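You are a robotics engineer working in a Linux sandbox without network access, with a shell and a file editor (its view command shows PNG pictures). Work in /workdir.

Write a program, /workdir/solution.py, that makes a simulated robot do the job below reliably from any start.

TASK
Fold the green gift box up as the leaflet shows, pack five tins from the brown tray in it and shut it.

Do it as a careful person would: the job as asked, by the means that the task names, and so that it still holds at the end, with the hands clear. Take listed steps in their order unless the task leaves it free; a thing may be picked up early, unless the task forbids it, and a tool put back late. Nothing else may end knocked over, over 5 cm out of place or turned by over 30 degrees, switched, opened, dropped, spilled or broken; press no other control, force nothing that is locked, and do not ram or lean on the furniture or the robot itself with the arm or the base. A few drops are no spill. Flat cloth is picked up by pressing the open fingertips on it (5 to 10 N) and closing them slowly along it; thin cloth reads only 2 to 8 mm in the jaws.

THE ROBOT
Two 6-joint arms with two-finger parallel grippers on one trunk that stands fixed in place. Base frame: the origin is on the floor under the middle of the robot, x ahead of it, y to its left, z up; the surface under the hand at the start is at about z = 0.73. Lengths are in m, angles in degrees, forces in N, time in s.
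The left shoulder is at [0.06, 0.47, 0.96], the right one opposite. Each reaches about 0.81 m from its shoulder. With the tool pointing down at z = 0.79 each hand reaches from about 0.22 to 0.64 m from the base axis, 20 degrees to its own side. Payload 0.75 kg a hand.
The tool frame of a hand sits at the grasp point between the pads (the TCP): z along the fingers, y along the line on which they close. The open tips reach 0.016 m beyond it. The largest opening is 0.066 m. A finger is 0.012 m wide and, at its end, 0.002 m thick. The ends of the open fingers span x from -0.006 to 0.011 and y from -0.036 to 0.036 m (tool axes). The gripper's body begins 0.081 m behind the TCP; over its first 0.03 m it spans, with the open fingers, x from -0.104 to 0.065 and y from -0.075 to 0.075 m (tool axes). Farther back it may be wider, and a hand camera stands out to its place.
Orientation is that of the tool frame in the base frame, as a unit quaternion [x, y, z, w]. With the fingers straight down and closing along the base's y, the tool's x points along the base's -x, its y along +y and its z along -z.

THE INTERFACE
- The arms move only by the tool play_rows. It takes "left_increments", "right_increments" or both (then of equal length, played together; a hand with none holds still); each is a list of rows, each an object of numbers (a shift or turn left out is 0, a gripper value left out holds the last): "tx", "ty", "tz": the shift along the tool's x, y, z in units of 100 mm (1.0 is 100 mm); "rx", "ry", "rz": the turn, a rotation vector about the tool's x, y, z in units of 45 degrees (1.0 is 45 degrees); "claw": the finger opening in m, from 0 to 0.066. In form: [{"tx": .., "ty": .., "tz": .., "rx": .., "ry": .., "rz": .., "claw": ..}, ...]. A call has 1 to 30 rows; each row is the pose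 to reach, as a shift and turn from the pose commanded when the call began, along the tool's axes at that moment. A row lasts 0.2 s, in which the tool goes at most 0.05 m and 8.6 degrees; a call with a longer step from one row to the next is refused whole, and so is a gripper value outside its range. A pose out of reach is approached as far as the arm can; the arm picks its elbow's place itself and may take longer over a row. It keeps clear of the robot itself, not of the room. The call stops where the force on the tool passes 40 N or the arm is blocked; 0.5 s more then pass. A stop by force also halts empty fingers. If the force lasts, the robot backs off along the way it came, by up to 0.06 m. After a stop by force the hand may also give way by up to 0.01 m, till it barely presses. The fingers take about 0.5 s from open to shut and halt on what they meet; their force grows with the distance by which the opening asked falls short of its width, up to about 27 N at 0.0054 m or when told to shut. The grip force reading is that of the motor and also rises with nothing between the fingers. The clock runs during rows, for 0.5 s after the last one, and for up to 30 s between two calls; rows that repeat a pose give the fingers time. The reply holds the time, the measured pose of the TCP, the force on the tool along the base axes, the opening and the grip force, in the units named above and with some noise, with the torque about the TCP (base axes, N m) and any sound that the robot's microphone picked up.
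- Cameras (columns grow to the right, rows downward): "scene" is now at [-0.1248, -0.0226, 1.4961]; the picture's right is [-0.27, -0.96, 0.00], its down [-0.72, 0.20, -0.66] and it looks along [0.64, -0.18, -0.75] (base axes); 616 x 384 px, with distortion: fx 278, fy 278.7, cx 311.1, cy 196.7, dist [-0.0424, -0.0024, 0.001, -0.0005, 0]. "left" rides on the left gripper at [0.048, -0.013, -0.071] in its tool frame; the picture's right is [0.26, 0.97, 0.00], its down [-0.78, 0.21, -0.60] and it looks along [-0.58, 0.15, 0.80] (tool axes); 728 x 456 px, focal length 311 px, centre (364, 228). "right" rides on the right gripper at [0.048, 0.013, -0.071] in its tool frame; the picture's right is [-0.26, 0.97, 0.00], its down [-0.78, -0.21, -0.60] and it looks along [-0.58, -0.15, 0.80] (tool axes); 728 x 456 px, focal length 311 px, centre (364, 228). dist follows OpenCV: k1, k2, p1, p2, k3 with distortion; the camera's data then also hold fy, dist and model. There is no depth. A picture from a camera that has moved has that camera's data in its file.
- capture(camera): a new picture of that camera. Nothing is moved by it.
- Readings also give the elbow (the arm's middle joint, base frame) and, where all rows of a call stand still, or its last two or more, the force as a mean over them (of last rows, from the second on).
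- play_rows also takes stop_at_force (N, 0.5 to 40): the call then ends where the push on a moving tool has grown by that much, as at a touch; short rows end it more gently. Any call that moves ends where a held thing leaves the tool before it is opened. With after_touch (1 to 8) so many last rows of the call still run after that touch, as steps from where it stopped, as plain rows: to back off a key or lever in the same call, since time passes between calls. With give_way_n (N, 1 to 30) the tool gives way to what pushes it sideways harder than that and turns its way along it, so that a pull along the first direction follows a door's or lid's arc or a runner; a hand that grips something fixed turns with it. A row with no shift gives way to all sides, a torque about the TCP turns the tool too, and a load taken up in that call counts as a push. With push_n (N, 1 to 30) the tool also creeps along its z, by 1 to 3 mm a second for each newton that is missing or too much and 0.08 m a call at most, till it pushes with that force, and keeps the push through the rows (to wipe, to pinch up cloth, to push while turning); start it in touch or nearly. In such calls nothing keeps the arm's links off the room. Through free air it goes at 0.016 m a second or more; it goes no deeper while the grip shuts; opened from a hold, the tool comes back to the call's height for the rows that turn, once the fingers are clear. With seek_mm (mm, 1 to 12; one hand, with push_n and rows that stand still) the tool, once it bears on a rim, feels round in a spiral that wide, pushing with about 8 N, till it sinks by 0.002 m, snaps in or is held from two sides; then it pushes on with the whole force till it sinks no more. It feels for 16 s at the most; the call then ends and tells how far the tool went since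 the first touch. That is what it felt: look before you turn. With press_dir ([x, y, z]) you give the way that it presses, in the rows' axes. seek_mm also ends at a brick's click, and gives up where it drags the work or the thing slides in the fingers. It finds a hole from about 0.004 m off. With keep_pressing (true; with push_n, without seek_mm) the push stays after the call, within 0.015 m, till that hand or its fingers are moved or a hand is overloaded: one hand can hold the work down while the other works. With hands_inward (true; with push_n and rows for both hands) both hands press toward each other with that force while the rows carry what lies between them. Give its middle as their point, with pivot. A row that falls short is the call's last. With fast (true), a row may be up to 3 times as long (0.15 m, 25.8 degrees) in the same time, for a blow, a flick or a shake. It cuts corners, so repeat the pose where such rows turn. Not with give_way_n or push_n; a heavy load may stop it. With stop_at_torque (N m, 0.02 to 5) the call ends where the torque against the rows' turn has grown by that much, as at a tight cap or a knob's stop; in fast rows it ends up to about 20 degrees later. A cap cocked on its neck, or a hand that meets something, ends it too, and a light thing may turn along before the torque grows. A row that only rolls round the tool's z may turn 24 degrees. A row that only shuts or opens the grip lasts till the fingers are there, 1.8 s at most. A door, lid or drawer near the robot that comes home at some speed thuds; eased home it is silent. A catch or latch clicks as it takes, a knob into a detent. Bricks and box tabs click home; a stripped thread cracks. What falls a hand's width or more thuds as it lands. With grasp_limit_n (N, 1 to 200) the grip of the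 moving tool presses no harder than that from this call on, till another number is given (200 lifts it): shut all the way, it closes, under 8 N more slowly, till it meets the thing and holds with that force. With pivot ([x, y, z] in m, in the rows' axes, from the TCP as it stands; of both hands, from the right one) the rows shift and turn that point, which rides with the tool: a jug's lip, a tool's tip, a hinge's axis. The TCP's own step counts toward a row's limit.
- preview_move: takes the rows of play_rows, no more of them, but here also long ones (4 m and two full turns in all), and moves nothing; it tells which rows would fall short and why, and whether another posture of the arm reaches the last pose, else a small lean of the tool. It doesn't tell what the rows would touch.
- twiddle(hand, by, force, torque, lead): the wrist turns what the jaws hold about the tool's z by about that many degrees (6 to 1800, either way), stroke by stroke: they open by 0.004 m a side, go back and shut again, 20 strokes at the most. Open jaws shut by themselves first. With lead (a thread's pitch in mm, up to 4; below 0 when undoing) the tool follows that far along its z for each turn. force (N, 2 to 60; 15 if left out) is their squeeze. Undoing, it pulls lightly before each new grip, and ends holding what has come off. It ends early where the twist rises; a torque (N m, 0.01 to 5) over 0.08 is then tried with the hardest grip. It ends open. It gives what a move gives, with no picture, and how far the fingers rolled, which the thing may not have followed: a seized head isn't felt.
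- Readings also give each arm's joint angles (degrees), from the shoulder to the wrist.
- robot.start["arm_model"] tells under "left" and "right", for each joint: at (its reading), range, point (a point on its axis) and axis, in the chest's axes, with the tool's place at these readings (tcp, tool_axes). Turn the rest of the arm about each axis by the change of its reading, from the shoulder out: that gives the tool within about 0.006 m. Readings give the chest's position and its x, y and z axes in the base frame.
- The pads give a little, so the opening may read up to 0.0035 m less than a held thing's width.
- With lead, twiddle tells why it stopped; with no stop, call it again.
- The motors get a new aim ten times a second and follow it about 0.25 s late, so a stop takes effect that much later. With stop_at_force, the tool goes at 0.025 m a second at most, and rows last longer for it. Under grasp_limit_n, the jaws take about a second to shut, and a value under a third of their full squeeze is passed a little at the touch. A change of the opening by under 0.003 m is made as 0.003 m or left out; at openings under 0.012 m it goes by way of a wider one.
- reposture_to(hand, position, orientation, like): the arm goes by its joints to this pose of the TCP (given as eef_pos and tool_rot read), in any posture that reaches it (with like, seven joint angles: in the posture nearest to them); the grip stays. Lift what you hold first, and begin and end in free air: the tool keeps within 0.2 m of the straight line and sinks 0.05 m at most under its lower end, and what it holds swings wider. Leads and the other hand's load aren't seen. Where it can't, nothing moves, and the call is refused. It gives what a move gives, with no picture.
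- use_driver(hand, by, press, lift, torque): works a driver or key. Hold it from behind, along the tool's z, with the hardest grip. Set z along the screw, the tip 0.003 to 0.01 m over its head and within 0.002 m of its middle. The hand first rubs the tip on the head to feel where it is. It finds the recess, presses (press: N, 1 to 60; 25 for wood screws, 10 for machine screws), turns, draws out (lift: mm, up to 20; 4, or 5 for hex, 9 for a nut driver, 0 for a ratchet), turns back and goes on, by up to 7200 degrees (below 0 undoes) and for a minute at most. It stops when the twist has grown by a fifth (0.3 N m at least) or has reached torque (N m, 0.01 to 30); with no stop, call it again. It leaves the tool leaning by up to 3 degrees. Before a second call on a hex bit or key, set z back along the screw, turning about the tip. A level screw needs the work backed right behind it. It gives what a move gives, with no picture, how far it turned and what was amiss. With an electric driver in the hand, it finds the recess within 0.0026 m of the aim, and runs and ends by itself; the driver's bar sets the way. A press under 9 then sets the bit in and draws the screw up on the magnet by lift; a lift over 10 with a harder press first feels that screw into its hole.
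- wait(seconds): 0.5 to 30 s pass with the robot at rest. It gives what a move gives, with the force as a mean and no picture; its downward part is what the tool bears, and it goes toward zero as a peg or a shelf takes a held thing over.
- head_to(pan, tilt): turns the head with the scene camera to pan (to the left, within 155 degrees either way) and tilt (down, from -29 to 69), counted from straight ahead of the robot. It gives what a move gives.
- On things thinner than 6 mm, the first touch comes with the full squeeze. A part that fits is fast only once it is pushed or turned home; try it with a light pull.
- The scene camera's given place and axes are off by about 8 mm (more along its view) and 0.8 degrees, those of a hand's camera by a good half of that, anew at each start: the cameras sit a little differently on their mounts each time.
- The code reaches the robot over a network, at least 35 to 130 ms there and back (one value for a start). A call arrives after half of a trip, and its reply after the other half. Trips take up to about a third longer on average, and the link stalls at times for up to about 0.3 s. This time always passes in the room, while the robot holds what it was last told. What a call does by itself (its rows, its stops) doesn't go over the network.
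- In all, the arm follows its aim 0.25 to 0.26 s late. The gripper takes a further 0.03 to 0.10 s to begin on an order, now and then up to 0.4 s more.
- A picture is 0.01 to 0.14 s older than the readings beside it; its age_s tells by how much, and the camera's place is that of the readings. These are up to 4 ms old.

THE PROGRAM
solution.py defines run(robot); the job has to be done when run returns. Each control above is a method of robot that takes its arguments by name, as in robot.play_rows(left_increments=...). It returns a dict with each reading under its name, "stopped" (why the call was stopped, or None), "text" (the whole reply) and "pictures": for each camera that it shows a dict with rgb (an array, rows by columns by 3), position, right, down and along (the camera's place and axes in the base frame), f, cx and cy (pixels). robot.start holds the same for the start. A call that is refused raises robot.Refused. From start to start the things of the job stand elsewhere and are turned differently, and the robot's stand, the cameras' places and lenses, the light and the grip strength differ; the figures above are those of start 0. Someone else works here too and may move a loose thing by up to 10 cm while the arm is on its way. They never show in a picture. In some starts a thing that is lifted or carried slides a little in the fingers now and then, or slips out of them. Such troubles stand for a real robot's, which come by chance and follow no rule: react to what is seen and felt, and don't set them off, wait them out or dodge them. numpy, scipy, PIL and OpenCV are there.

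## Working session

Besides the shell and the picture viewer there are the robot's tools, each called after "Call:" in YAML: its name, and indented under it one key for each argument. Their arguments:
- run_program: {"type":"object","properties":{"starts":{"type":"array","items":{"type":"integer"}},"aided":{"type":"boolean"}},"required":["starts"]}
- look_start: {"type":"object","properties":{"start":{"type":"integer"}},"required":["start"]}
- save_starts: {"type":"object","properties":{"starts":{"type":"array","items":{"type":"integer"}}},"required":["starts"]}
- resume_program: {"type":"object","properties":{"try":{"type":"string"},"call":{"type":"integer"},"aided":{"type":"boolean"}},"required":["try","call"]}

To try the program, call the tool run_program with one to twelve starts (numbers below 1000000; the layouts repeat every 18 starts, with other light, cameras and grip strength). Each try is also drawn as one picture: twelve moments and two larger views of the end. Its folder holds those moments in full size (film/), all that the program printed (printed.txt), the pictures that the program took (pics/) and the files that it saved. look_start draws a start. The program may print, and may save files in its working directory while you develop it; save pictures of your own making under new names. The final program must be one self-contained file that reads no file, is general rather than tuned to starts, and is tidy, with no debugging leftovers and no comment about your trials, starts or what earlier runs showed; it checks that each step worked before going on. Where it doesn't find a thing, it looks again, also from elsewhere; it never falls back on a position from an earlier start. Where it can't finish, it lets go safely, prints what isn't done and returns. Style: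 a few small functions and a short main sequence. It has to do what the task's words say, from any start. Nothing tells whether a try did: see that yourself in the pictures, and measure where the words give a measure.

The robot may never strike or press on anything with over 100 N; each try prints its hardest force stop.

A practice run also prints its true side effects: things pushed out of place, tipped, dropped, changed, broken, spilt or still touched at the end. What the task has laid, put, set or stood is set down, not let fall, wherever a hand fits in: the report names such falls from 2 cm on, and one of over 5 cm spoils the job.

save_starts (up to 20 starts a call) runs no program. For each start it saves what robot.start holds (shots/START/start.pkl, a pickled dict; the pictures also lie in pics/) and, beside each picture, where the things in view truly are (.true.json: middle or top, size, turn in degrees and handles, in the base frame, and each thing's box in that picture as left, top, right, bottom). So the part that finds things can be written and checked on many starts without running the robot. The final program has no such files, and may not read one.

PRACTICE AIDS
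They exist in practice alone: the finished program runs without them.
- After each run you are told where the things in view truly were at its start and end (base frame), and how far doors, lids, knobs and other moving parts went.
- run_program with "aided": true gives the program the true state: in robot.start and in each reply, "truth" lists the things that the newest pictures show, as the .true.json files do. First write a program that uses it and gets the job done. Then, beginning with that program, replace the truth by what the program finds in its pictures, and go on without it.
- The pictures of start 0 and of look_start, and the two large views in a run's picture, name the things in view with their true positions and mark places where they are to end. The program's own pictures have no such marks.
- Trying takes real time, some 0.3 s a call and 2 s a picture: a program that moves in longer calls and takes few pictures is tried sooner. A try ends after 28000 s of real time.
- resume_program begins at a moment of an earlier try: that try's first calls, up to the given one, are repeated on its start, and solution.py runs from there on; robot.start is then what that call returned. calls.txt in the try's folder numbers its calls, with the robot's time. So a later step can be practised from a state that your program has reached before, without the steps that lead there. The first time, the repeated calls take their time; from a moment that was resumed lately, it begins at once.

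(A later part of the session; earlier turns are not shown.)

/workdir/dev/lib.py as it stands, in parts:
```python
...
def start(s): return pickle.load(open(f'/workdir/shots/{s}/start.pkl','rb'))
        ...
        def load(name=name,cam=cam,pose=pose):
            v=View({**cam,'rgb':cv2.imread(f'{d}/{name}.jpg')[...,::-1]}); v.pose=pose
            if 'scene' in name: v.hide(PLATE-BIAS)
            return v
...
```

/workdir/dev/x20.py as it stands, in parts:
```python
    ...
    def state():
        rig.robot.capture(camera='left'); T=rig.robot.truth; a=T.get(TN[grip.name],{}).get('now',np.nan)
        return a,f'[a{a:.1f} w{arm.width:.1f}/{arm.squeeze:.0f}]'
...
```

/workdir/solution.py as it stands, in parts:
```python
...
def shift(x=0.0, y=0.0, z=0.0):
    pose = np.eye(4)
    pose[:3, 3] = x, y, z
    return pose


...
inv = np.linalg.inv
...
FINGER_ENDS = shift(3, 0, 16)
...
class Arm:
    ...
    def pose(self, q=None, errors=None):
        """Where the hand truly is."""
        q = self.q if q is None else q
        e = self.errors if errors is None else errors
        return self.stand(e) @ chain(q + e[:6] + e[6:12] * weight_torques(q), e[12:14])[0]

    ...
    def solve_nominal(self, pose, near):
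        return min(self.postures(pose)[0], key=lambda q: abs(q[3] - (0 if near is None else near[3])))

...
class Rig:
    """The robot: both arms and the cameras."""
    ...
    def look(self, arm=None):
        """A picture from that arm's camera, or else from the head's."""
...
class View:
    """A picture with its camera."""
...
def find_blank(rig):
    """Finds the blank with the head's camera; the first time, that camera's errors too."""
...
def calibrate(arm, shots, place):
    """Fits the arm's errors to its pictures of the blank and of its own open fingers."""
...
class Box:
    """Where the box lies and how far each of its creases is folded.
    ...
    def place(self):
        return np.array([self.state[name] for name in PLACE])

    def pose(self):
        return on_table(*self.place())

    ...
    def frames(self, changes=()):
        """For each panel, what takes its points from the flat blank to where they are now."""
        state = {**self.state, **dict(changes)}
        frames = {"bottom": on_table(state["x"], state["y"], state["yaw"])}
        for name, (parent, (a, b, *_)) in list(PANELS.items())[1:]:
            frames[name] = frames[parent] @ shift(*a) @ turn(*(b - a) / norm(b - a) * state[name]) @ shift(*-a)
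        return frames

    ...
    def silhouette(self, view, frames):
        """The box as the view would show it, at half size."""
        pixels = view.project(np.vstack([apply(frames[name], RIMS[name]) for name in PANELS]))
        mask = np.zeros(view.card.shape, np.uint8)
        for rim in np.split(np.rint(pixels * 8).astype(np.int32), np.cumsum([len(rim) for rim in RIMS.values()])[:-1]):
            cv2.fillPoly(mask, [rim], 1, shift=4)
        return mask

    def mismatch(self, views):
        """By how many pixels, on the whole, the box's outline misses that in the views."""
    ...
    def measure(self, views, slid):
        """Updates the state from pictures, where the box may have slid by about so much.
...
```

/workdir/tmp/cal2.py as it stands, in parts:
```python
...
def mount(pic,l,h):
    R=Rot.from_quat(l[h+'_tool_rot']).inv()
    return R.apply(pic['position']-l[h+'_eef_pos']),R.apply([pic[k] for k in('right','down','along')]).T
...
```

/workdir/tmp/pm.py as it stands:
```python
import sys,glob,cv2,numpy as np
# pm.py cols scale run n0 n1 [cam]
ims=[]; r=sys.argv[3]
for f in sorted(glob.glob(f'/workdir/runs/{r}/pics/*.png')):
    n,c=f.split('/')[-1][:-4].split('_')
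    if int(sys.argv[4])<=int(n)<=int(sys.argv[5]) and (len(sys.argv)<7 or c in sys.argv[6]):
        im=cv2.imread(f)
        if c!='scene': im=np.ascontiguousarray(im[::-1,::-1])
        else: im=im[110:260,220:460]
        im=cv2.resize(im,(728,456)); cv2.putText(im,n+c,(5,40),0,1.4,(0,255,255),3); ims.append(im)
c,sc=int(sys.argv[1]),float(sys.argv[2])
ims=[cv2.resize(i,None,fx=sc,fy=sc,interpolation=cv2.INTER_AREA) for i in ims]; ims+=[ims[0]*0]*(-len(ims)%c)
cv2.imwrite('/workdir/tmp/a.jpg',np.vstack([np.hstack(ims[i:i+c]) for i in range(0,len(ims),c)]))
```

```bash
cd /workdir && cat src/e_steps.py
```

```text
# ---------------------------------------------------------------- poses of a hand on the box

def hand(x, y, z, yaw, lean_x=0.0, lean_y=0.0):
    """A hand that points down, its camera facing yaw, its wrist leaning so many degrees towards +x and +y."""
    return shift(x, y, z) @ turn(-lean_y, lean_x) @ turn(z=yaw) @ turn(y=180)


def pressing(u, v, yaw, lean, height=0.0):
    """Both fingertips on the flat card."""
    return shift(u, v, CARD + 5 * abs(np.sin(lean * DEG)) + height) @ turn(z=yaw) @ turn(y=180 + lean)


class Grip:
    """Poses of a hand whose fingers close across a panel.

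    The panel's slope counts from flat, the hand's roll from upright towards the inside.
    """

    def __init__(self, box, name, lean, yaw, along):
        a, b, *others = PANELS[name][1]
        line = (b - a) / norm(b - a)
        self.crease = shift(*(a + b) / 2 + line * along)
        self.crease[:3, :2] = np.c_[np.cross(line, (0, 0, 1)), line]
        self.width = -apply(inv(self.crease), others)[:, 0].min()
        self.wrist = shift(z=5 * abs(np.sin(lean * DEG))) @ turn(x=lean) @ turn(z=yaw) @ turn(y=180)
        self.box, self.name, self.way = box, name, (lean, yaw, along)

    def lookout(self):
        return self.crease @ shift(25, 0, 115) @ self.wrist @ shift(x=25)

    def pinch(self, inset, roll, opening, height=0.0):
        """The inner fingertip on the card, so far inside the crease."""
        height += CARD / 2 + 2.1 * np.sin(max(roll, 0) * DEG)
        return self.crease @ shift(inset, 0, height) @ turn(y=roll) @ shift(-opening / 2) @ self.wrist

    def edge(self, slope, **folds):
        """The panel's free edge, with its own crease giving way."""
        state = {**self.box.state, **folds}
        state[self.name] += slope - sum(state[name] for name in CREASES.get(self.name, [self.name]))
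        return self.box.frame(self.name, state) @ self.crease @ shift(-self.width, 0, -CARD / 2)

    def fork(self, slope, roll, depth, opening, **folds):
        """The panel's edge against the outer finger, so deep between the fingers."""
        edge = self.edge(slope, **folds)
        return edge @ turn(y=roll - slope) @ shift(opening / 2 + depth / 10, 0, -depth) @ self.wrist

    def push(self, slope, roll, depth, opening):
        """The outer fingertip on the panel's outside, so far from its edge."""
        return self.edge(slope) @ shift(depth) @ turn(y=roll - slope) @ shift(opening / 2) @ self.wrist

    def ear(self, angle, height=0.0):
        """Astride the upper edge of an ear."""
        far, back = np.sign(self.crease[:2, 3])
        spot = shift(far * (116 + height), back * 122, CARD / 2) @ turn(y=90 * far)
        return self.box.frame(self.name, {self.name: angle}) @ spot @ self.wrist

    def curl(self, front, over, roll, gap):
        """The inner fingertip on the lining's outside and the outer one so far off the wall; with that opening.

        Rim and lining together are folded by the angle over.
        """
        rim = max(over / 14, over - 123)
        lining = self.box.frame("lining", {"front": front, "rim": rim, "lining": over - rim})
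        spot = lining @ self.crease @ shift(-36, 0, -CARD / 2)
        opening = np.clip((spot[1, 3] + 93 + gap) / np.cos(roll * DEG), 9, 66)
        return spot @ turn(y=roll - front - over) @ shift(-opening / 2) @ self.wrist, opening

    def prop(self, front, opening):
        """The outer fingertip on the front wall's outside and the inner one above the lining; with that opening."""
        spot = self.box.frame("front", {"front": front}) @ self.crease @ shift(20, 0, -CARD / 2)
        return spot @ turn(y=-42 - front) @ shift(opening / 2) @ self.wrist, opening

    def clamp(self, height):
        """Astride the finished front wall."""
        return shift(self.crease[0, 3], WALL, height) @ turn(z=90) @ self.wrist


WALL = -88.2
STATIONS = {"near side": (0, 55, -55), "far side": (0, 55, -55), "near wing": (15, -15, 45), "far wing": (-15, 15, -45),
            "flap": (0, 40, -40)}


def grips(box, name, leans=(0, 12, -12, 25, -25)):
    return [Grip(box, name, *way) for way in product(leans, (90, -90), STATIONS.get(name, [0]))]


# ---------------------------------------------------------------- handling the box

def lead(rig, arm, *poses, **options):
    """Moves the hand through poses that are given on the box."""
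    box = rig.box.pose()
    rig.move(arm, *[(box @ each[0], each[1]) if isinstance(each, tuple) else box @ each for each in poses], **options)


def follow(rig, arm, poses, presses=None):
    """The same against a load, pressing down so hard and making up step by step for what the soft joints yield."""
    extra = np.zeros(3)
    for pose, press in zip(poses, presses or [0] * len(poses)):
        for _ in range(3):
            with suppress(Slipped):
                lead(rig, arm, pose, free=False, push=extra[:2], press=press - extra[2])
                tell(rig, arm, 'f' + str(extra.round()))
                if norm(arm.force) < 31:
                    extra = np.clip(extra + arm.wanting(), [-10, -10, press - 17], 10)
                if norm(between(arm.pose(), arm.pose(arm.goal))[:3]) < 5:
                    break
        tell(rig, arm, 'curl')


def survey(rig, arm=None, slid=6.0):
    """Measures the box with the head's camera and that arm's. Gives the head's view."""
    box, views = rig.box, [rig.look(each) for each in dict.fromkeys((arm, None))]
    before, best = box.state, (np.inf, None)
    for size in (slid, 25, 50):
        box.measure(views, size)
        best = box.misfit, box.state = min(best, (box.mismatch(views), box.state), key=lambda each: each[0])
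        if box.misfit < 2:
            break
    else:
        if box.mismatch(views[-1:]) > 5:
            box.state = before
            raise Failed("the box does not look as it should")
    box.loose = {}
    return views[-1]


def reach_for(rig, arm, ways, claw=66):
    """Brings the hand to the start of the best of the ways."""
    way, joints = choose(rig, arm, ways)
    start = rig.box.pose() @ ways[way][0]
    if steps(arm.pose(), start, 25, 12) > 1 or abs(joints - arm.q).max() > 1:
        travel(rig, arm, start, joints, claw)
    return way


def approach(rig, arm, ways):
    """The same, with a look at the box from there."""
    before = arm.q
    way = reach_for(rig, arm, ways)
    if arm.q is not before:
        survey(rig, arm)
    return way


def look_over(rig):
    """Surveys the box afresh; if it has loose panels, with a hand above them."""
    loose = rig.box.loose
    with attempt():
        survey(rig, slid=20)
    if loose:
        u, v, _ = np.mean([apply(rig.box.frame(name), PANELS[name][1]).mean(0) for name in loose], 0)
        rig.box.loose = loose
        reach_for(rig, rig.left, {way: [pressing(u, v, *way) @ shift(z=-190)] * 2
                                  for way in product(range(0, 360, 45), (15, 0, -15, 30))})
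        survey(rig, rig.left, 12)


def hold_ways(spots, start=(0, 0, 110)):
    return {spot: [shift(*start) @ pressing(*spot), pressing(*spot)] for spot in spots}


def bear_on(rig, arm, pose, force, push=(0, 0)):
    """Presses down at the pose, less hard if the reading comes near the robot's limit. Gives the force used."""
    used = min(force, 8)
    while True:
        lead(rig, arm, pose, pace=5, press=used, push=np.multiply(push, used > 8))
        tell(rig, arm, f'bear{used:.0f}')
        more = min(force - used, (29 - norm(arm.force)) / 1.5)
        if more < 2:
            return used
        used += more


def hold_down(rig, arm, ways, force):
    spot = approach(rig, arm, ways)
    lead(rig, arm, shift(z=10) @ pressing(*spot), claw=20, pace=20)
    bear_on(rig, arm, pressing(*spot), force)
    return pressing(*spot)


def hold_for(rig, arm, holds, force, ways, *tasks):
    """Holds the box down in such a way that the other hand can work along one of the ways."""
    make_room(rig, (arm, holds), (rig.other(arm), ways), *tasks)
    holds = sparing(rig, arm, holds, ways)
    if room_for(rig, arm, holds, alone=False) < min(ROOMY, room_for(rig, arm, holds)):
        park(rig, rig.other(arm))
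    return hold_down(rig, arm, holds, force)


def withdraw(rig, arm, *poses, **options):
    """Moves the hand away from what it touches, and goes on if the robot stops at that."""
    with attempt():
        return rig.move(arm, *poses, pace=18, free=False, **options)
    rig.move(arm, poses[-1], pace=18, free=False, **options)


def let_go(rig, arm, height=100):
    withdraw(rig, arm, shift(z=10) @ arm.pose(), shift(z=height) @ arm.pose())


def way_out(rig, arm):
    """The room that the hand has on its best way up from the work, and the end of that way."""
    pose = arm.pose()
    rise = max(TABLE + 130 - pose[2, 3], 40)
    ends = [shift(z=rise) @ pose, pose @ shift(z=-rise), shift(0, rise / 3 * arm.side, rise) @ pose]
    ways = np.array([[blend(pose, end, share) for share in (0.3, 0.6, 1)] for end in ends])
    rooms = leeway(rig, arm, ways, alone=False)[0].max(0).clip(None, ROOMY)
    return rooms.max(), ends[rooms.argmax()]


def stand_back(rig):
    """Lets go of everything and takes both hands away, the freer one first."""
    busy = [arm for arm in rig.arms if not is_parked(arm)]
    for arm in busy:
        opening = 66 if arm.squeeze > 3 or arm.width > 25 else arm.claw
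        with attempt():
            withdraw(rig, arm, shift(z=3) @ arm.pose(), (shift(z=6) @ arm.pose(), opening), grasp_limit_n=200)
    for arm in sorted(busy, key=lambda arm: -way_out(rig, arm)[0]):
        with attempt():
            withdraw(rig, arm, way_out(rig, arm)[1])
        with attempt():
            park(rig, arm)


def take(rig, arm, grip):
    """Shuts the fingers on a raised panel. Gives the hand's roll and how deep the panel lies between them."""
    slope = rig.box.slope(grip.name)
    roll = max(slope - 90, -13)
    depth = min(grip.edge(slope)[2, 3] - 1.2, 18)
    askew = (roll + 90 - slope) * DEG
    opening = depth * (np.tan(askew) - 0.1) + CARD / np.cos(askew)
    ready = grip.fork(slope, roll, depth, opening + 4)
    lead(rig, arm, ready @ shift(z=-depth - 15), ready, claw=opening + 16, pace=18)
    rig.settle(arm, rig.box.pose() @ ready, within=1.5 if depth < 18 else 3)
    tell(rig, arm, 'in', grip)
    lead(rig, arm, ready, shift(z=3 * askew) @ ready, claw=0, free=False)
    return roll, depth


def release(rig, arm, opening):
    withdraw(rig, arm, arm.pose(), arm.pose() @ shift(z=-35), claw=opening, grasp_limit_n=200)


def slide_holds(box):
    """Holds for sliding the box: on a side that stands, or else with the fingertips on its bottom."""
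    holds = {grip: [grip.lookout(), grip.fork(77, -13, 18, 2)] for name in box.standing() for grip in grips(box, name)}
    return holds or hold_ways((0, v, yaw, lean) for lean in (0, 20, -20) for v in (60, 20) for yaw in range(0, 360, 45))


def slide_box(rig, place):
    stages = [blend(np.eye(4), inv(rig.box.pose()) @ on_table(*place), share) for share in (0, 0.5, 1)]
    ways = {way: [above, *(stage @ on for stage in stages), stages[-1] @ above]
            for way, (above, on) in slide_holds(rig.box).items()}
    arm = max(rig.arms, key=lambda arm: min(ROOMY, room_for(rig, arm, ways)))
    park(rig, rig.other(arm))
    if rig.box.standing():
        grip = approach(rig, arm, ways)
        held = grip.fork(rig.box.slope(grip.name), *take(rig, arm, grip), 0)
        lead(rig, arm, *[stage @ held for stage in stages[1:]], pace=10)
        rig.box.put(arm.pose() @ inv(held))
        release(rig, arm, 30)
    else:
        held, way = hold_down(rig, arm, ways, 8), (place - rig.box.place())[:2]
        lead(rig, arm, stages[-1] @ held, pace=10, press=8, push=4 * way / (norm(way) + 5))
        rig.box.put(arm.pose() @ inv(held))
        let_go(rig, arm, 50)
    rig.move(arm, shift(z=65) @ arm.pose(), claw=66, pace=25)
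    survey(rig, arm, slid=10)
    if arm is rig.right:
        park(rig, arm)


def make_room(rig, *tasks, rising=None):
    """Slides the box to where the hands have room for the tasks, if need be. Tells whether it did."""
    for slides in range(3):
        place = best_place(rig, tasks, slide_holds(rig.box), rising)
        if place is None:
            return slides > 0
        slide_box(rig, place)
    return True


# ---------------------------------------------------------------- raising a panel from the table

SPAN = 63.0
# Ways to pinch, tried in turn: the roll at which both fingertips touch down, the squeeze and the inward push.
PINCHES = [(-2.3, 14.5, 3), (-2.7, 16.5, 6), (-2.0, 13.5, 0), (-2.4, 15.5, 8), (-3.0, 14, 2), (-2.1, 18, 4),
           (-2.5, 11.5, 0)]


def pinch_ways(box, name, tried=()):
    return {grip: [grip.lookout(), *(grip.pinch(SPAN - grip.width, roll, 66) for roll in (-3, 15, 40))]
            for grip in grips(box, name, (0, 8, -8)) if grip.way not in tried}


def bend_ways(box, name):
    start = [(14, -13, 10, 24)] * int(box.slope(name) < 25) + [(max(box.slope(name), 36), -13, 18, 14)]
    end = (135, 46, 18, 2) if name in (*SIDES, "lining") else (168, 47, 12, 2)
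    return {grip: [grip.lookout(), *(grip.fork(*each) for each in (*start, (100, 15, 18, 2), end))]
            for grip in grips(box, name)}


def pinch_up(rig, arm, grip, level, squeeze, push):
    """Lifts a panel that lies flat: one finger presses beside its crease, the other takes its edge along.

    The arm helps only with a push towards its shoulder, since one away from it unloads the fingers.
    Gives the roll up to which the edge stayed on the finger.
    """
    inset, raised, reached = SPAN - grip.width, grip.edge(rig.box.slope(grip.name))[2, 3], 0
    inward = (rig.box.pose() @ grip.crease)[:2, 0]
    inward *= push * (inward @ [np.cos(arm.q[0]), np.sin(arm.q[0])] < -0.2)

    def rolled(roll):
        c, s = inset * np.cos(roll * DEG), inset * np.sin(roll * DEG)
        return grip.pinch(inset, roll, min(arm.width + 2, c + np.sqrt(grip.width**2 - (s + CARD / 2 + raised) ** 2)))

    above = grip.pinch(inset, level, 66, 6)
    lead(rig, arm, shift(z=15) @ above, above, claw=66, pace=20)
    rig.settle(arm, rig.box.pose() @ above)
    with attempt():
        press = bear_on(rig, arm, grip.pinch(inset, level, 66), 26)
        lead(rig, arm, *[grip.pinch(inset, level, SPAN - 2)] * 2, claw=46, grasp_limit_n=12, press=press)
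        tell(rig, arm, 'sq', grip)
        for first, last, limit, share in ((-1.8, 3, 12, 1), (4, 14, squeeze, 1), (15, 25, 12.5, 0.5), (26, 38, 10, 0)):
            press += min(0, 30 - norm(arm.force))
            poses = map(rolled, np.linspace(first, last, 10))
            lead(rig, arm, *poses, grasp_limit_n=limit, press=press, push=share * inward)
            tell(rig, arm, 'sq', grip)
            if arm.squeeze < 3:
                break
            reached = last
    pose = arm.pose()
    withdraw(rig, arm, shift(z=5) @ pose, (shift(z=12) @ pose, 66), (shift(z=20) @ pose, 66))
    withdraw(rig, arm, shift(z=35) @ pose, claw=66, grasp_limit_n=200)
    return reached


def press_over(rig, arm, grip, top, seconds):
    """Presses a panel, held by its faces and leaning far inwards, down to the slope top."""
    lead(rig, arm, *[grip.push(slope, 45, 12, opening) for slope, opening in ((138, 3), (148, 5), (158, 7))],
         press=12, grasp_limit_n=12, pace=5)
    tell(rig, arm, 'over', grip)
    lead(rig, arm, (grip.push(160, 35, 12, 14), 14), *[(grip.push(top, 0, 12, 28), 28)] * 2, press=12)
    rig.wait(seconds)
    tell(rig, arm, 'top', grip)
    lead(rig, arm, *[grip.push(slope, 0, 12, 28) for slope in (140, 115, 85)], free=False, grasp_limit_n=200)


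def bend(rig, arm, grip, top, seconds):
    """Takes a raised panel between the fingers and bends it on; with a deep grip as far as the slope top."""
    held = False
    with attempt():
        roll, depth = take(rig, arm, grip)
        for rolls in ((roll + 5, 5), np.linspace(5, min(top - 91, 46), 4)[1:])[int(arm.width < 2.5):]:
            askew = np.arctan2(max(arm.width - 2, 0), depth + 2) / DEG
            if arm.holds():
                lead(rig, arm, *[grip.fork(roll + 90 - askew, roll, depth, arm.width) for roll in rolls], free=False)
        tell(rig, arm, 'roll', grip)
        held = arm.holds()
        if held and depth > 14 and top > 140:
            press_over(rig, arm, grip, top, seconds)
        else:
            rig.wait(seconds * (held and depth > 14))
            lead(rig, arm, grip.fork(100 - askew, 10, depth, arm.width), free=False)
    release(rig, arm, 50)
    return held


def raise_panel(rig, name, least, top, seconds):
    """Folds a panel until it stays at the least slope, by holding it bent to the slope top for a while."""
    arm, box, lost, tried = rig.left, rig.box, False, []
    for _ in range(16):
        slope = box.slope(name)
        if slope >= least:
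            return
        if slope < (24 if lost else 8):
            make_room(rig, (arm, bend_ways(box, name)), (arm, pinch_ways(box, name)), rising=name)
            others = pinch_ways(box, name, tried[-6:])
            grip = approach(rig, arm, others if room_for(rig, arm, others) > 0 else pinch_ways(box, name))
            box.loose = {name: (0, 40)}
            lost, roll = False, pinch_up(rig, arm, grip, *PINCHES[len(tried) % len(PINCHES)])
            box.loose = {name: (max(slope - 6, roll - 30, 0), max(slope + 2, 0.9 * roll + 2))}
            tried.append(grip.way)
        else:
            make_room(rig, (arm, bend_ways(box, name)), rising=name)
            grip = approach(rig, arm, bend_ways(box, name))
            box.loose = {name: (max(slope - 6, 0), 116)}
            lost = not bend(rig, arm, grip, top, seconds)
        lead(rig, arm, grip.lookout(), claw=66, pace=25)
        survey(rig, arm)
    raise Failed(f"the {name} does not come up")


# ---------------------------------------------------------------- ears and front wall

def ear_ways(box, name):
    angle = box.state[name]
    return {grip: [grip.ear(angle, 90), *map(grip.ear, np.linspace(angle, 140, 5)), grip.ear(95, 90)]
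            for grip in grips(box, name, (0, 12, -12))}


FRONT_HOLDS = hold_ways((u, -180, -90 * way, lean * way) for way in (1, -1) for lean in (45, 35) for u in (0, 35, -35))


def turn_ear(rig, name):
    """Turns an ear in while the other hand keeps the box from turning with it."""
    arm, angle = rig.left, rig.box.state[name]
    hold_for(rig, rig.right, FRONT_HOLDS, 12, ear_ways(rig.box, name))
    grip = approach(rig, arm, ear_ways(rig.box, name))
    rig.box.loose = {name: (0, 100)}
    lead(rig, arm, grip.ear(angle, 35), grip.ear(angle), claw=24, pace=18)
    lead(rig, arm, grip.ear(angle), claw=0, free=False)
    tell(rig, arm, 'sq')
    if arm.holds():
        lead(rig, arm, *map(grip.ear, np.linspace(angle, 140, 13)[1:]), free=False)
        rig.wait(15)
        tell(rig, arm, 'top')
        angle = 95
        lead(rig, arm, *map(grip.ear, (123, 106, angle)), free=False)
        rig.box.state[name] = 82 if arm.holds() else 40
    release(rig, arm, 24)
    lead(rig, arm, grip.ear(angle, 90), claw=66, pace=25)
    let_go(rig, rig.right, 110)
    rig.box.loose = {name: (rig.box.state[name] - 30, 100)}
    survey(rig, arm)


def fold_ears(rig):
    for name in EARS * 3:
        if rig.box.state[name] < 72:
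            turn_ear(rig, name)
    park(rig, rig.right)
    if min(rig.box.state[name] for name in EARS) < 72:
        raise Failed("an ear does not stay in")


# Stages of rolling the front wall over the ears, as Grip.curl takes them, with the downward force that they need.
CURL = {(35, 52, -42, 75): 0, (50, 64, -42, 60): 0, (65, 71, -42, 40): 2, (77, 80, -34, 30): 5,
        (84, 95, -18, 22): 9, (86, 112, -8, 18): 11, (87, 120, -5, 8): 11, (88, 131, -2, 5): 11,
        (90, 144, 0, 3): 8, (90, 158, 0, 1): 5, (90, 172, 0, 0): 3}
INSIDE_HOLDS = hold_ways((0, 10, 90 * way + aside, lean * way)
                         for way, lean in ((1, 35), (1, 45), (-1, 50)) for aside in (0, 15, -15))
CREST_PRESSES = hold_ways(((u, -86.5, 90 * way + aside, lean * way, 48) for lean in (20, 12, 27)
                           for aside in (0, -20, 20) for u in (50, 68) for way in (1, -1)), (0, 25, 32))
LOCKED = {**dict.fromkeys([*SIDES, "near front ear", "far front ear", "front"], 89.5), "rim": 84, "lining": 96}
SPRUNG = {"front": (44, 60), "rim": (8, 32), "lining": (40, 100)}


def wall_grips(box):
    """Grips on the lining that leave the other hand room on the wall's top."""
    return [Grip(box, "lining", *way)
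            for way in ((0, 90, 35), (-12, 90, 35), (-12, -90, 52), (-22, -90, 40), (-22, 90, 35))]


def curl_ways(box):
    return {grip: [grip.lookout(), grip.fork(77, -13, 18, 2, front=0), grip.fork(90, 0, 18, 2, front=70),
                   shift(0, -25) @ grip.curl(*min(CURL))[0], *(grip.curl(*stage)[0] for stage in list(CURL)[1::2])]
            for grip in wall_grips(box)}


def lift_front(rig, grip):
    """Breaks the front wall's crease by lifting the wall by its lining."""
    arm, rig.box.loose = rig.right, {"front": (0, 44), "lining": (25, 65)}
    take(rig, arm, grip)
    follow(rig, arm, [grip.fork(80 + front / 7, front / 7 - 10, 18, 2, front=front) for front in (15, 35, 55, 72)])
    rig.wait(5)
    lead(rig, arm, grip.fork(85, -5, 18, 2, front=37), free=False)
    if not arm.holds():
        raise Failed("the lining slipped out")
    release(rig, arm, 40)
    rig.box.state.update(front=37, rim=8, lining=37)


def prop_front(rig, grip):
    """Stands a front wall that has sprung back up again, so that its lining does not drag the ears along."""
    start = shift(0, -7) @ grip.prop(rig.box.state["front"], 66)[0]
    lead(rig, rig.right, start @ shift(z=-55), start, claw=66, pace=15)
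    follow(rig, rig.right, [grip.prop(*each) for each in ((70, 66), (86, 66), (87, 55), (87, 44))])


def curl_front(rig, grip):
    """Pushes the lining over the ears with one finger and squeezes the doubled wall."""
    arm, state = rig.right, rig.box.state
    over = state["rim"] + state["lining"]
    if rig.box.slope("lining") < 115:
        stages = {stage: press for stage, press in CURL.items() if stage[1] > over}
        touch, opening = grip.curl(state["front"], over, *min(CURL)[2:])
        lead(rig, arm, shift(0, -25, 37) @ touch, shift(0, -25, -3) @ touch, claw=opening, pace=20)
    else:
        stages = {(*stage[:3], min(stage[3], 3)): press for stage, press in CURL.items() if stage[1] > 100}
        prop_front(rig, grip)
    rig.box.loose = SPRUNG
    follow(rig, arm, [grip.curl(*stage) for stage in stages] + [(grip.clamp(17), 0)], [*stages.values(), 2])
    if not 6 < arm.width < 14:
        raise Failed("the front wall is not between the fingers")


def stroke_lining(rig, foot):
    """Strokes down the doubled wall with a light grip, squeezes it and goes back up with the fingers eased."""
    for claw, limit, height, press in ((0, 8, 18, 12), (0, 8, 18, 18), (0, 6, 18, 18), (0, 6, 18, 22),
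                                       (0, 200, 18, 12), (13, 200, 18, 6), (13, 200, 25, 0), (0, 8, 24, 0)):
        with suppress(Slipped):
            rig.move(rig.right, *[shift(z=height) @ foot] * 3, claw=claw, press=press, free=False, grasp_limit_n=limit)
        tell(rig, rig.right, 'top')


def click_tabs(rig, grip):
    """One hand presses on the wall's top. The other strokes the lining down until the tabs click, and once more."""
    (left, right), box = rig.arms, rig.box
    rig.move(right, right.pose(), press=2, free=False)
    let_go(rig, left, 70)
    spot = reach_for(rig, left, CREST_PRESSES, claw=3)
    for aside in (0, -3, 3, -6, 0):
        box.state, box.loose = {**box.state, **LOCKED, "rim": 62, "lining": 118}, {}
        with attempt():
            survey(rig, left, 10)
        box.loose = SPRUNG
        crest, foot = shift(y=aside) @ pressing(*spot), box.pose() @ grip.clamp(0)
        foot[:2, 3] = right.pose()[:2, 3]
        lead(rig, left, shift(z=22) @ crest, shift(z=12) @ crest, claw=3, pace=15)
        rig.settle(left, box.pose() @ shift(z=12) @ crest)
        bear_on(rig, left, crest, 8)
        tell(rig, left, 'crest')
        if left.pose()[2, 3] > TABLE + 52:
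            bear_on(rig, left, crest, 28, push=-3 * box.pose()[:2, 1])
            for count in range(3):
                clicked = rig.clicks
                if clicked or count < 2:
                    stroke_lining(rig, foot)
                if clicked:
                    withdraw(rig, right, right.pose(), claw=30, grasp_limit_n=200)
                    return rig.wait(20)
        let_go(rig, left, TABLE + 75 - left.pose()[2, 3])
    raise Failed("the tabs do not click")


def fold_front(rig):
    """Stands the front wall up, rolls its lining over the ears and sees that it stays so."""
    box = rig.box
    if not rig.clicks:
        raise_panel(rig, "lining", 45, 120, 0)
        hold_for(rig, rig.left, INSIDE_HOLDS, 18, curl_ways(box), (rig.left, CREST_PRESSES))
        grip = approach(rig, rig.right, sparing(rig, rig.right, curl_ways(box), CREST_PRESSES))
        if box.state["front"] < 25:
            lift_front(rig, grip)
        curl_front(rig, grip)
        click_tabs(rig, grip)
    box.state.update(LOCKED)
    box.loose = {"front": (40, 90)}
    stand_back(rig)
    survey(rig, slid=12)
    if box.state["front"] < 75:
        rig.clicks, box.loose = 0, SPRUNG
        raise Failed("the front wall has sprung open")
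    box.state.update(LOCKED)
    box.locked = set(LOCKED)
```

```bash
cd /workdir && ls runs/078_start261/pics/*.png | sed 's/.*\///' | tr '\n' ' '; echo; sed -n '180,224p' runs/078_start261/calls.txt | tr '\n' ';'; python3 tmp/pm.py 3 0.65 078_start261 205 234
```

```text
000_left.png 000_right.png 000_scene.png 006_scene.png 009_left.png 013_left.png 017_left.png 020_left.png 024_left.png 028_left.png 032_left.png 035_left.png 039_left.png 041_scene.png 045_right.png 048_right.png 052_right.png 056_right.png 059_right.png 063_right.png 067_right.png 071_right.png 074_right.png 077_scene.png 078_scene.png 079_scene.png 081_left.png 082_scene.png 098_left.png 099_scene.png 113_left.png 114_scene.png 116_left.png 117_scene.png 133_left.png 134_scene.png 146_left.png 147_scene.png 149_left.png 150_scene.png 157_left.png 158_scene.png 160_left.png 161_scene.png 176_left.png 177_scene.png 179_left.png 180_scene.png 191_left.png 192_scene.png 193_scene.png 195_right.png 196_scene.png 201_left.png 202_scene.png 212_left.png 213_scene.png 216_left.png 217_scene.png 223_left.png 224_scene.png 226_right.png 227_scene.png 232_left.png 233_scene.png 240_scene.png 242_right.png 243_scene.png 248_left.png 249_scene.png 256_scene.png 258_right.png 259_scene.png 264_left.png 265_scene.png 272_scene.png 274_right.png 275_scene.png 280_left.png 281_scene.png 
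180 314.8 s play_rows;181 320.2 s play_rows;182 335.8 s wait;183 338.1 s play_rows;184 339.3 s play_rows;185 340.5 s play_rows;186 342.8 s play_rows;187 342.9 s capture;188 343.0 s capture;189 351.4 s play_rows;190 354.8 s play_rows;191 354.9 s capture;192 355.1 s capture;193 357.4 s play_rows;194 358.4 s play_rows;195 359.4 s play_rows;196 360.7 s play_rows;197 361.9 s play_rows;198 362.0 s capture;199 362.1 s capture;200 367.5 s play_rows;201 367.6 s capture;202 367.7 s capture;203 369.8 s play_rows;204 370.9 s play_rows;205 371.7 s play_rows;206 373.5 s play_rows;207 373.6 s capture;208 373.8 s capture;209 375.6 s play_rows;210 376.8 s play_rows;211 378.1 s play_rows;212 381.3 s play_rows;213 383.3 s play_rows;214 388.8 s play_rows;215 388.9 s capture;216 394.4 s play_rows;217 394.5 s capture;218 394.6 s capture;219 396.8 s play_rows;220 397.8 s play_rows;221 398.6 s play_rows;222 401.9 s play_rows;223 402.0 s capture;224 402.1 s capture;
```

View /workdir/tmp/a.jpg

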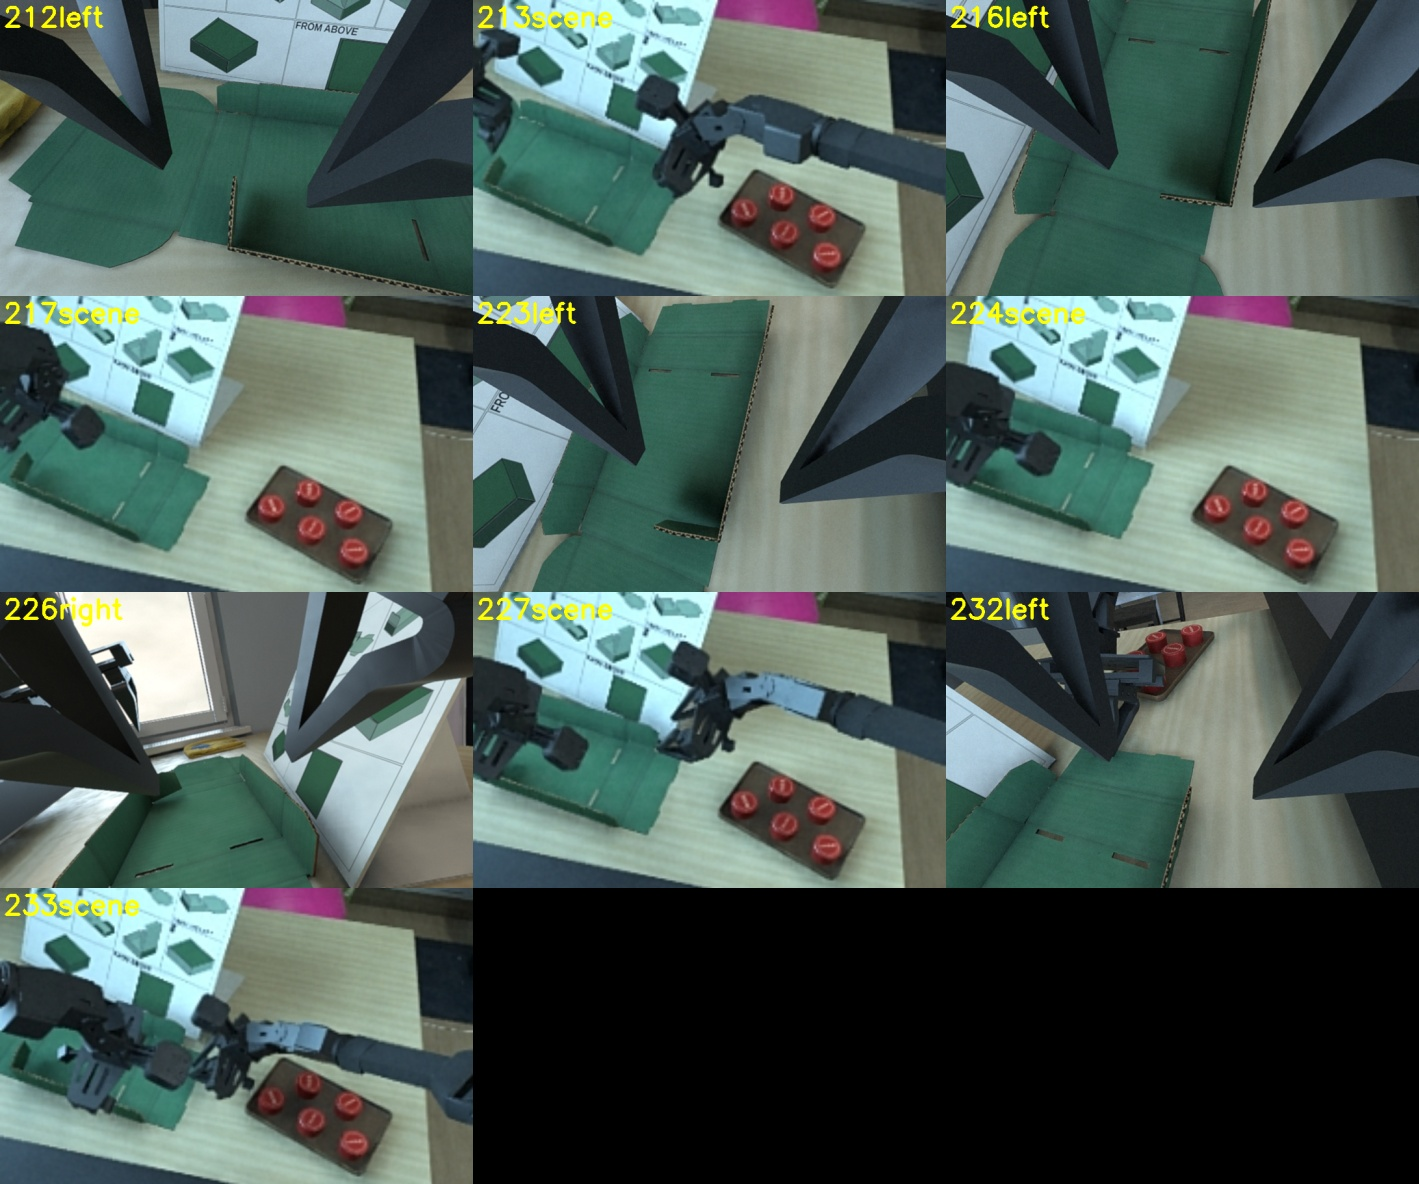

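```bash
cd /workdir && cat src/g_tins.py src/h_setup.py
```

```text
# ---------------------------------------------------------------- the tins

TIN_RADIUS, TIN_HEIGHT = 21.0, 25.0
SPOTS = np.array([(31, 44, CARD), (-31, 44, CARD), (0, 2, CARD), (31, -40, CARD), (-31, -40, CARD)])
CIRCLE = np.array([(np.cos(angle), np.sin(angle), 0) for angle in np.arange(0, 360, 15) * DEG])
OPEN_FINGERS = np.array([(x, side * (27 + 0.44 * up), -up) for side in (1, -1) for up in (0, 7, 14, 28, 42)
                         for x in (-5 - 0.36 * up, 0, 5 + 0.2 * up)])


def in_box(rig, points):
    return abs(apply(inv(rig.box.pose()), points)[..., :2]).max(-1) < 80


def tin_colour(view):
    """Red; from close by also dark red in the shade, and the pale violet in which a lid mirrors the light."""
    r, g, b = view.rgb.transpose(2, 0, 1)
    shaded, mirroring = (r - 3 * g - 8) / 8, np.minimum((r - 85) / 20, np.minimum(b - g + 5, r - g + 9) / 5)
    return view.red if view.pose[2, 3] > TABLE + 400 else np.max([view.red, shaded, mirroring], 0).clip(0, 1)


def find_tins(rig, view, middle, span, step):
    """The middles of the feet of the standing tins that the view shows around a place, the clearest first."""
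    colour = tin_colour(view)
    feet = grid(*[np.arange(each - reach, each + reach + 1, step) for each, reach in zip(middle, span)], [TABLE])
    on_tray = (abs(apply(inv(rig.room.tray), feet)[:, :2]) < (70, 108)).all(1)
    feet[:, 2] += np.where(in_box(rig, feet), CARD, 6 * on_tray)

    def redness(radius, height):
        points = feet[:, None] + radius * CIRCLE + np.multiply.outer(height, (0, 0, 1))
        return np.nan_to_num(view.sample(colour, view.project(points))).mean(1)

    pixel = norm(view.pose[:3, 3] - feet.mean(0)) / view.focal[0]
    inner, outer = TIN_RADIUS - 0.8 * pixel - 0.7, TIN_RADIUS + 2 * pixel + 0.7
    outline = TIN_HEIGHT * ((feet - view.pose[:3, 3]) @ CIRCLE.T > 0)
    scores = (redness(inner, TIN_HEIGHT) + redness(inner, outline.clip(8))) / 2 - 0.7 * redness(outer, outline)
    scores += 0.25 * (feet[:, 2] > TABLE)
    tins = []
    while scores.max() > 0.5:
        far = norm(feet - feet[scores.argmax()], axis=1)
        tins.append(np.average(feet, 0, (scores - scores.max() + 0.1).clip(0) * (far < 12)))
        scores[far < 36] = 0
    return np.reshape(tins, (-1, 3))


def five_tins(rig):
    """The places of all five tins, on the box."""
    tins = find_tins(rig, survey(rig), (420, 0), (240, 520), 4)
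    if len(tins) < 5:
        raise Failed("not all five tins are to be seen")
    return apply(inv(rig.box.pose()), tins[:5])


def astride(foot, yaw, lean, height=0.0):
    return shift(*foot) @ shift(z=19 + height) @ turn(z=yaw) @ turn(y=180 + lean) @ shift(z=7)


def tin_yaws(rig, foot, lean, others):
    """The yaws at which the open hand fits around a tin, between the other tins and the walls, with the room there."""
    yaws = np.arange(0, 360, 15)
    poses = np.array([astride(foot, yaw, lean) for yaw in yaws])
    points = apply(poses, np.vstack([OPEN_FINGERS, BALLS[1:, :3]]))
    radii = np.r_[np.zeros(len(OPEN_FINGERS)), BALLS[1:, 3] * 1.4 - 8]
    beside = norm(points[..., None, :2] - others[:, :2], axis=-1).min(-1) - TIN_RADIUS
    above = points[..., 2] - foot[2] - TIN_HEIGHT
    gaps = np.minimum(np.maximum(beside, above), rig.box.gap(apply(rig.box.pose(), points)))
    return dict(zip(yaws.tolist(), (gaps - radii).min(1)))


def carry_ways(rig, tin, spot, others):
    """Ways to take a tin and set it down, with the hand leaning alike throughout."""
    rooms = {}
    for lean in (0, -15, 15, -27, 27, -36, -44):
        takes, puts = (tin_yaws(rig, foot, lean, others) for foot in (tin, spot))
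        rooms.update({(first, last, lean): min(takes[first], puts[last])
                      for first, last in product(list(takes)[::2], puts) if np.cos((last - first) * DEG) > 0})
    ways, enough = {}, min(4, np.percentile(list(rooms.values()), 90))
    for first, last, lean in (way for way in rooms if rooms[way] >= enough):
        taken, up, over = astride(tin, first, lean), astride(tin, first, lean, 60), astride(spot, last, lean, 63)
        put = astride(spot, last, lean)
        ways[first, last, lean] = [taken @ shift(z=-75), taken, up, blend(up, over, 0.5), over, put]
    return ways


def free_spot(packed):
    """The next of the planned places, or else the one farthest from the tins in the box."""
    spots = np.vstack([SPOTS, grid(*[np.linspace(-44, 44, 12)] * 2, [CARD])])
    gaps = norm(spots[:, None, :2] - packed[:, :2], axis=-1).min(1, initial=99)
    return spots[np.where((gaps > 47) & (np.arange(len(spots)) < len(SPOTS)), 999, gaps).argmax()]


def sight_tin(rig, arm, tin):
    """Makes sure with the hand's camera that the tin is still there, and refines its place."""
    seen = apply(inv(rig.box.pose()), find_tins(rig, rig.look(arm), apply(rig.box.pose(), tin)[:2], (24, 24), 1.5))
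    print('.   tin', tin, seen[:1] - tin)
    if not len(seen) or norm(seen[0] - tin) > 17:
        raise Failed("the tin is no longer there")
    return (seen[0] + tin) / 2


def take_tin(rig, arm, tin, yaw, lean):
    """Grips the tin, unless a finger comes to stand on something."""
    tin = sight_tin(rig, arm, tin)
    above, around = (rig.box.pose() @ astride(tin, yaw, lean, height) for height in (24, 0))
    rig.move(arm, above, claw=62, pace=18)
    rig.settle(arm, above, within=3)
    sight_tin(rig, arm, tin)
    rig.move(arm, around, free=False)
    rig.settle(arm, around, within=2.5)
    if arm.pose()[2, 3] > around[2, 3] + 9:
        raise Failed("the fingers do not get down beside the tin")
    rig.move(arm, around, claw=0, free=False)
    tell(rig, arm, 'tin')
    if abs(arm.width - 2 * TIN_RADIUS + 1.5) > 2.5:
        raise Failed("the tin is not between the fingers")


def put_tin(rig, arm, spot, yaw, lean):
    """Carries the tin over the box, makes sure of the box's place and sets the tin down."""
    lead(rig, arm, astride(spot, yaw, lean, 63), pace=22, free=False)
    survey(rig)
    lead(rig, arm, astride(spot, yaw, lean, 63), astride(spot, yaw, lean, 32), pace=15, free=False)
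    rig.settle(arm, rig.box.pose() @ astride(spot, yaw, lean, 32), within=3)
    lead(rig, arm, astride(spot, yaw, lean, 4), free=False)
    lead(rig, arm, *[astride(spot, yaw, lean)] * 2, press=3)
    tell(rig, arm, 'put')


def move_tin(rig, arm, tin, spot, first, last, lean):
    """Takes a tin to its spot in the box; one that cannot be set down there goes back to where it stood."""
    take_tin(rig, arm, tin, first, lean)
    taken = arm.pose(arm.goal)
    try:
        rig.move(arm, shift(z=60) @ taken, pace=15, free=False)
        put_tin(rig, arm, spot, last, lean)
    except Failed:
        if arm.width > 20 and arm.squeeze > 3:
            rise = shift(z=taken[2, 3] + 63 - arm.pose()[2, 3])
            withdraw(rig, arm, rise @ arm.pose(), shift(z=63) @ taken, shift(z=10) @ taken, taken)
        raise


def pack_tins(rig):
    tried = []
    for _ in range(14):
        for arm in rig.arms:
            park(rig, arm)
        tins = look_around(rig, five_tins)
        packed = abs(tins[:, :2]).max(1) < 62
        print('. tins', tins[:, :2].round().tolist())
        if packed.all():
            return
        index, spot = (norm(tins, axis=1) + 1e4 * packed).argmin(), free_spot(tins[packed])
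        ways = carry_ways(rig, tins[index], spot, np.delete(tins, index, 0))
        ways = {way: ways[way] for way in ways if way[0] not in tried[1:]} or ways
        arm = max(rig.arms, key=lambda arm: min(6, room_for(rig, arm, ways)) - arm.side)
        if room_for(rig, arm, ways) < 2 and make_room(rig, (rig.right, {way[1:]: ways[way][-2:] for way in ways})):
            continue
        way = reach_for(rig, arm, ways)
        tried.append(way[0])
        with attempt():
            move_tin(rig, arm, tins[index], spot, *way)
            tried.clear()
        withdraw(rig, arm, arm.pose(), claw=max(arm.width, 51))
        let_go(rig, arm, TABLE + 110 - arm.pose()[2, 3])
    raise Failed("not all tins are in the box")
# ---------------------------------------------------------------- getting ready

def learn_arm(rig, arm, place):
    """Looks at the blank from several postures and learns the arm's errors from that."""
    shots = []
    for v, yaw, lean_x, lean_y, height in ((60, 10, 0, 5, 250), (0, 60, -20, 30, 150), (120, 110, 15, 20, 200),
                                           (-60, 150, 20, 35, 170), (-90, 90, 0, 45, 130), (-40, 40, 20, 10, 140),
                                           (200, -10, -15, -15, 170), (220, -60, 0, -5, 220), (0, -20, 0, 30, 190)):
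        for extra in range(0, 50, 5):
            target = apply(on_table(*place), (0, v if arm.side > 0 else v / 3 - 80, 0))
            pose = hand(*target, -yaw * arm.side, lean_x, (lean_y + extra) * arm.side)
            pose = pose @ shift(z=height / pose[2, 2])
            pose[0, 3] = np.clip(pose[0, 3], 290, 400)
            if arm.solve(shift(10, -10 * arm.side) @ pose) is not None:
                rig.swing(arm, arm.solve(pose), claw=66)
                rig.wait(0.5)
                picture = rig.robot.capture(camera=arm.name)["pictures"][arm.name]
                shots.append((arm.q, View(picture), picture))
                break
    return calibrate(arm, shots, place)




def turn_head(rig, aside=0):
    if rig.aside != aside:
        rig.robot.head_to(pan=12 + aside, tilt=52)
        rig.aside = aside
        rig.wait(0.5)


def look_around(rig, find):
    """Gives what find sees with the head's camera. If that fails, the head turns and looks again."""
    for aside in (0, -20, 20, -40, 40):
        turn_head(rig, aside)
        with attempt():
            return find(rig)
    turn_head(rig)
    return find(rig)


def get_ready(rig):
    """Finds the blank and what stands around it, and learns the errors of arms and cameras."""
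    for arm in rig.arms:
        rig.swing(arm, arm.solve(parked(arm)))
    place = look_around(rig, find_blank)
    for arm in rig.arms:
        for _ in range(3):
            found = learn_arm(rig, arm, place)
            print('. cal', arm.name, found, abs(arm.errors / ARM_SPREAD).max().round(1))
            rig.swing(arm, arm.solve(parked(arm)))
            before, place = place, look_around(rig, find_blank)
            if norm(place - before) < 3 and sum(found[1:]) > 300:
                break
            arm.errors *= 0
        else:
            raise Failed(f"the {arm.name} hand's camera does not find the flat box")
    rig.box, aside = Box(place), rig.aside
    rig.room = look_around(rig, Room)
    turn_head(rig, aside)


# ---------------------------------------------------------------- the job

def raise_sides(rig):
    for name in sorted(SIDES, key=lambda name: -room_for(rig, rig.left, bend_ways(rig.box, name))):
        raise_panel(rig, name, 77, 137, 25)


def raise_wings(rig):
    for name in ("far wing", "near wing"):
        raise_panel(rig, name, 86, 160, 25)


def raise_flap(rig):
    raise_panel(rig, "flap", 72, 137, 25)


STEPS = [(get_ready, "finding the box"), (raise_sides, "raising the sides"), (fold_ears, "turning the ears in"),
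         (fold_front, "locking the front wall"), (raise_wings, "raising the lid's wings"),
         (raise_flap, "raising the lid's flap"), (raise_back, "raising the back wall"),
         (pack_tins, "packing the tins"), (shut_lid, "shutting the lid")]


def carry_out(rig, step):
    """Tries the step up to four times, with a fresh look at the box after each setback."""
    for _ in range(4):
        try:
            if rig.room:
                look_over(rig)
            step(rig)
            return True
        except (Failed, rig.robot.Refused) as why:
            print("Setback:", why)
            if rig.room:
                stand_back(rig)
    return False


def run(robot):
    rig = Rig(robot)
    for number, (step, _) in enumerate(STEPS):
        if not carry_out(rig, step):
            print("Not done:", ", ".join(name for _, name in STEPS[number:]))
            return
    print("The box is folded, packed and shut.")
```

```bash
cd /workdir && cat runs/078_start261/pics/232_left.json; echo; cat > tmp/t261.py <<'EOF'
import json,sys,cv2,numpy as np
sys.path.insert(0,'/workdir')
from solution import *
import solution as S
D='/workdir/runs/078_start261/pics/'
def pic(n):
    p=json.load(open(D+n+'.json')); p['rgb']=cv2.imread(D+n+'.png')[...,::-1]; return p
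class Fake:
    def __init__(s): s.n=None
    def capture(s,camera): return {'pictures':{camera:pic(s.n+'_'+camera)}}
import pickle,glob
st=pickle.load(open(sorted(glob.glob('/workdir/shots/*/start.pkl'))[0],'rb'))
R=Fake(); R.start=st
rig=Rig(R)
R.n='006'; place=find_blank(rig); print(place,rig.head_errors.round(2))
def q_of(arm,p,near=None):
    v=View(p); m=shift(48,-13*arm.side,-71); m[:3,:3]=arm.mount[:3,:3]
    return arm.solve_nominal(v.pose@inv(m)@FINGER_ENDS,near)
arm=rig.left; shots=[]
for n in '009 013 017 020 024 028 032 035 039'.split():
    p=pic(n+'_left'); shots.append((q_of(arm,p),View(p),p))
print(calibrate(arm,shots,place))
for l,h in (('216','217'),('223','224'),('232','233'),('248','249'),('264','265'),('280','281')):
    box=Box((407,303,-9) if l!='216' else (380,270,-5)); box.state.update({'far side':77,'near side':79,'near back ear':83})
    arm.q=q_of(arm,pic(l+'_left')); R.n=l; a=rig.look(arm); R.n=h; b=rig.look()
    for size in (6,25,50):
        box.measure([a,b],size)
        print(l,size,box.place().round(1),[round(box.mismatch(v),2) for v in ([a,b],[a],[b])])
    if l=='232':
        ims=[]
        for v in (a,b):
            m=box.silhouette(v,box.frames()); im=np.dstack([((v.card+1)*127).astype(np.uint8)]*3)
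            im[(cv2.dilate(m,None)-m)>0]=(0,0,255); ims.append(cv2.resize(im if v is a else im[50:140,80:224],(728,456),interpolation=cv2.INTER_NEAREST))
        cv2.imwrite('/workdir/tmp/a.jpg',np.hstack(ims))
EOF
python3 tmp/t261.py
```

```text
{"position": [0.261, 0.2509, 0.9325], "right": [0.9758, 0.0907, 0.1988], "down": [-0.0491, -0.7956, 0.6037], "along": [0.2129, -0.5989, -0.772], "f": 310.8, "cx": 364.0, "cy": 228.0, "age_s": 0.084}
[335.72885581 260.29829695   3.52016851] [ 0.02 -0.2  -0.42 -0.39 -0.03  0.03]
[112, 184, 160, 226, 159, 129, 135, 142, 144, 145]
216 6 [402.6 292.4 -13.9] [np.float64(0.87), np.float64(0.43), np.float64(9.0)]
216 25 [402.6 292.4 -13.9] [np.float64(0.88), np.float64(0.43), np.float64(9.0)]
216 50 [402.6 292.4 -13.9] [np.float64(0.88), np.float64(0.43), np.float64(9.0)]
223 6 [414.7 298.4  -9.4] [np.float64(1.14), np.float64(0.75), np.float64(9.92)]
223 25 [415.4 298.4  -9.3] [np.float64(1.31), np.float64(0.86), np.float64(9.83)]
223 50 [415.6 298.4  -9.3] [np.float64(1.37), np.float64(0.9), np.float64(9.92)]
232 6 [415.  299.4  -9.3] [np.float64(4.9), np.float64(4.19), np.float64(13.67)]
232 25 [414.9 299.4  -9.3] [np.float64(4.9), np.float64(4.19), np.float64(13.67)]
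232 50 [414.9 299.4  -9.3] [np.float64(4.9), np.float64(4.19), np.float64(13.67)]
248 6 [415.3 299.5  -9.3] [np.float64(5.41), np.float64(4.54), np.float64(17.43)]
248 25 [415.3 299.5  -9.3] [np.float64(5.43), np.float64(4.54), np.float64(17.71)]
248 50 [415.3 299.5  -9.3] [np.float64(5.43), np.float64(4.54), np.float64(17.71)]
264 6 [415.  298.9  -9.3] [np.float64(4.06), np.float64(3.45), np.float64(13.78)]
264 25 [414.9 298.9  -9.3] [np.float64(4.06), np.float64(3.45), np.float64(13.78)]
264 50 [414.9 298.9  -9.3] [np.float64(4.06), np.float64(3.45), np.float64(13.78)]
280 6 [415.3 300.   -9.3] [np.float64(4.45), np.float64(3.76), np.float64(14.0)]
280 25 [415.3 300.   -9.3] [np.float64(4.45), np.float64(3.76), np.float64(14.0)]
280 50 [415.3 300.   -9.3] [np.float64(4.45), np.float64(3.76), np.float64(14.0)]
```

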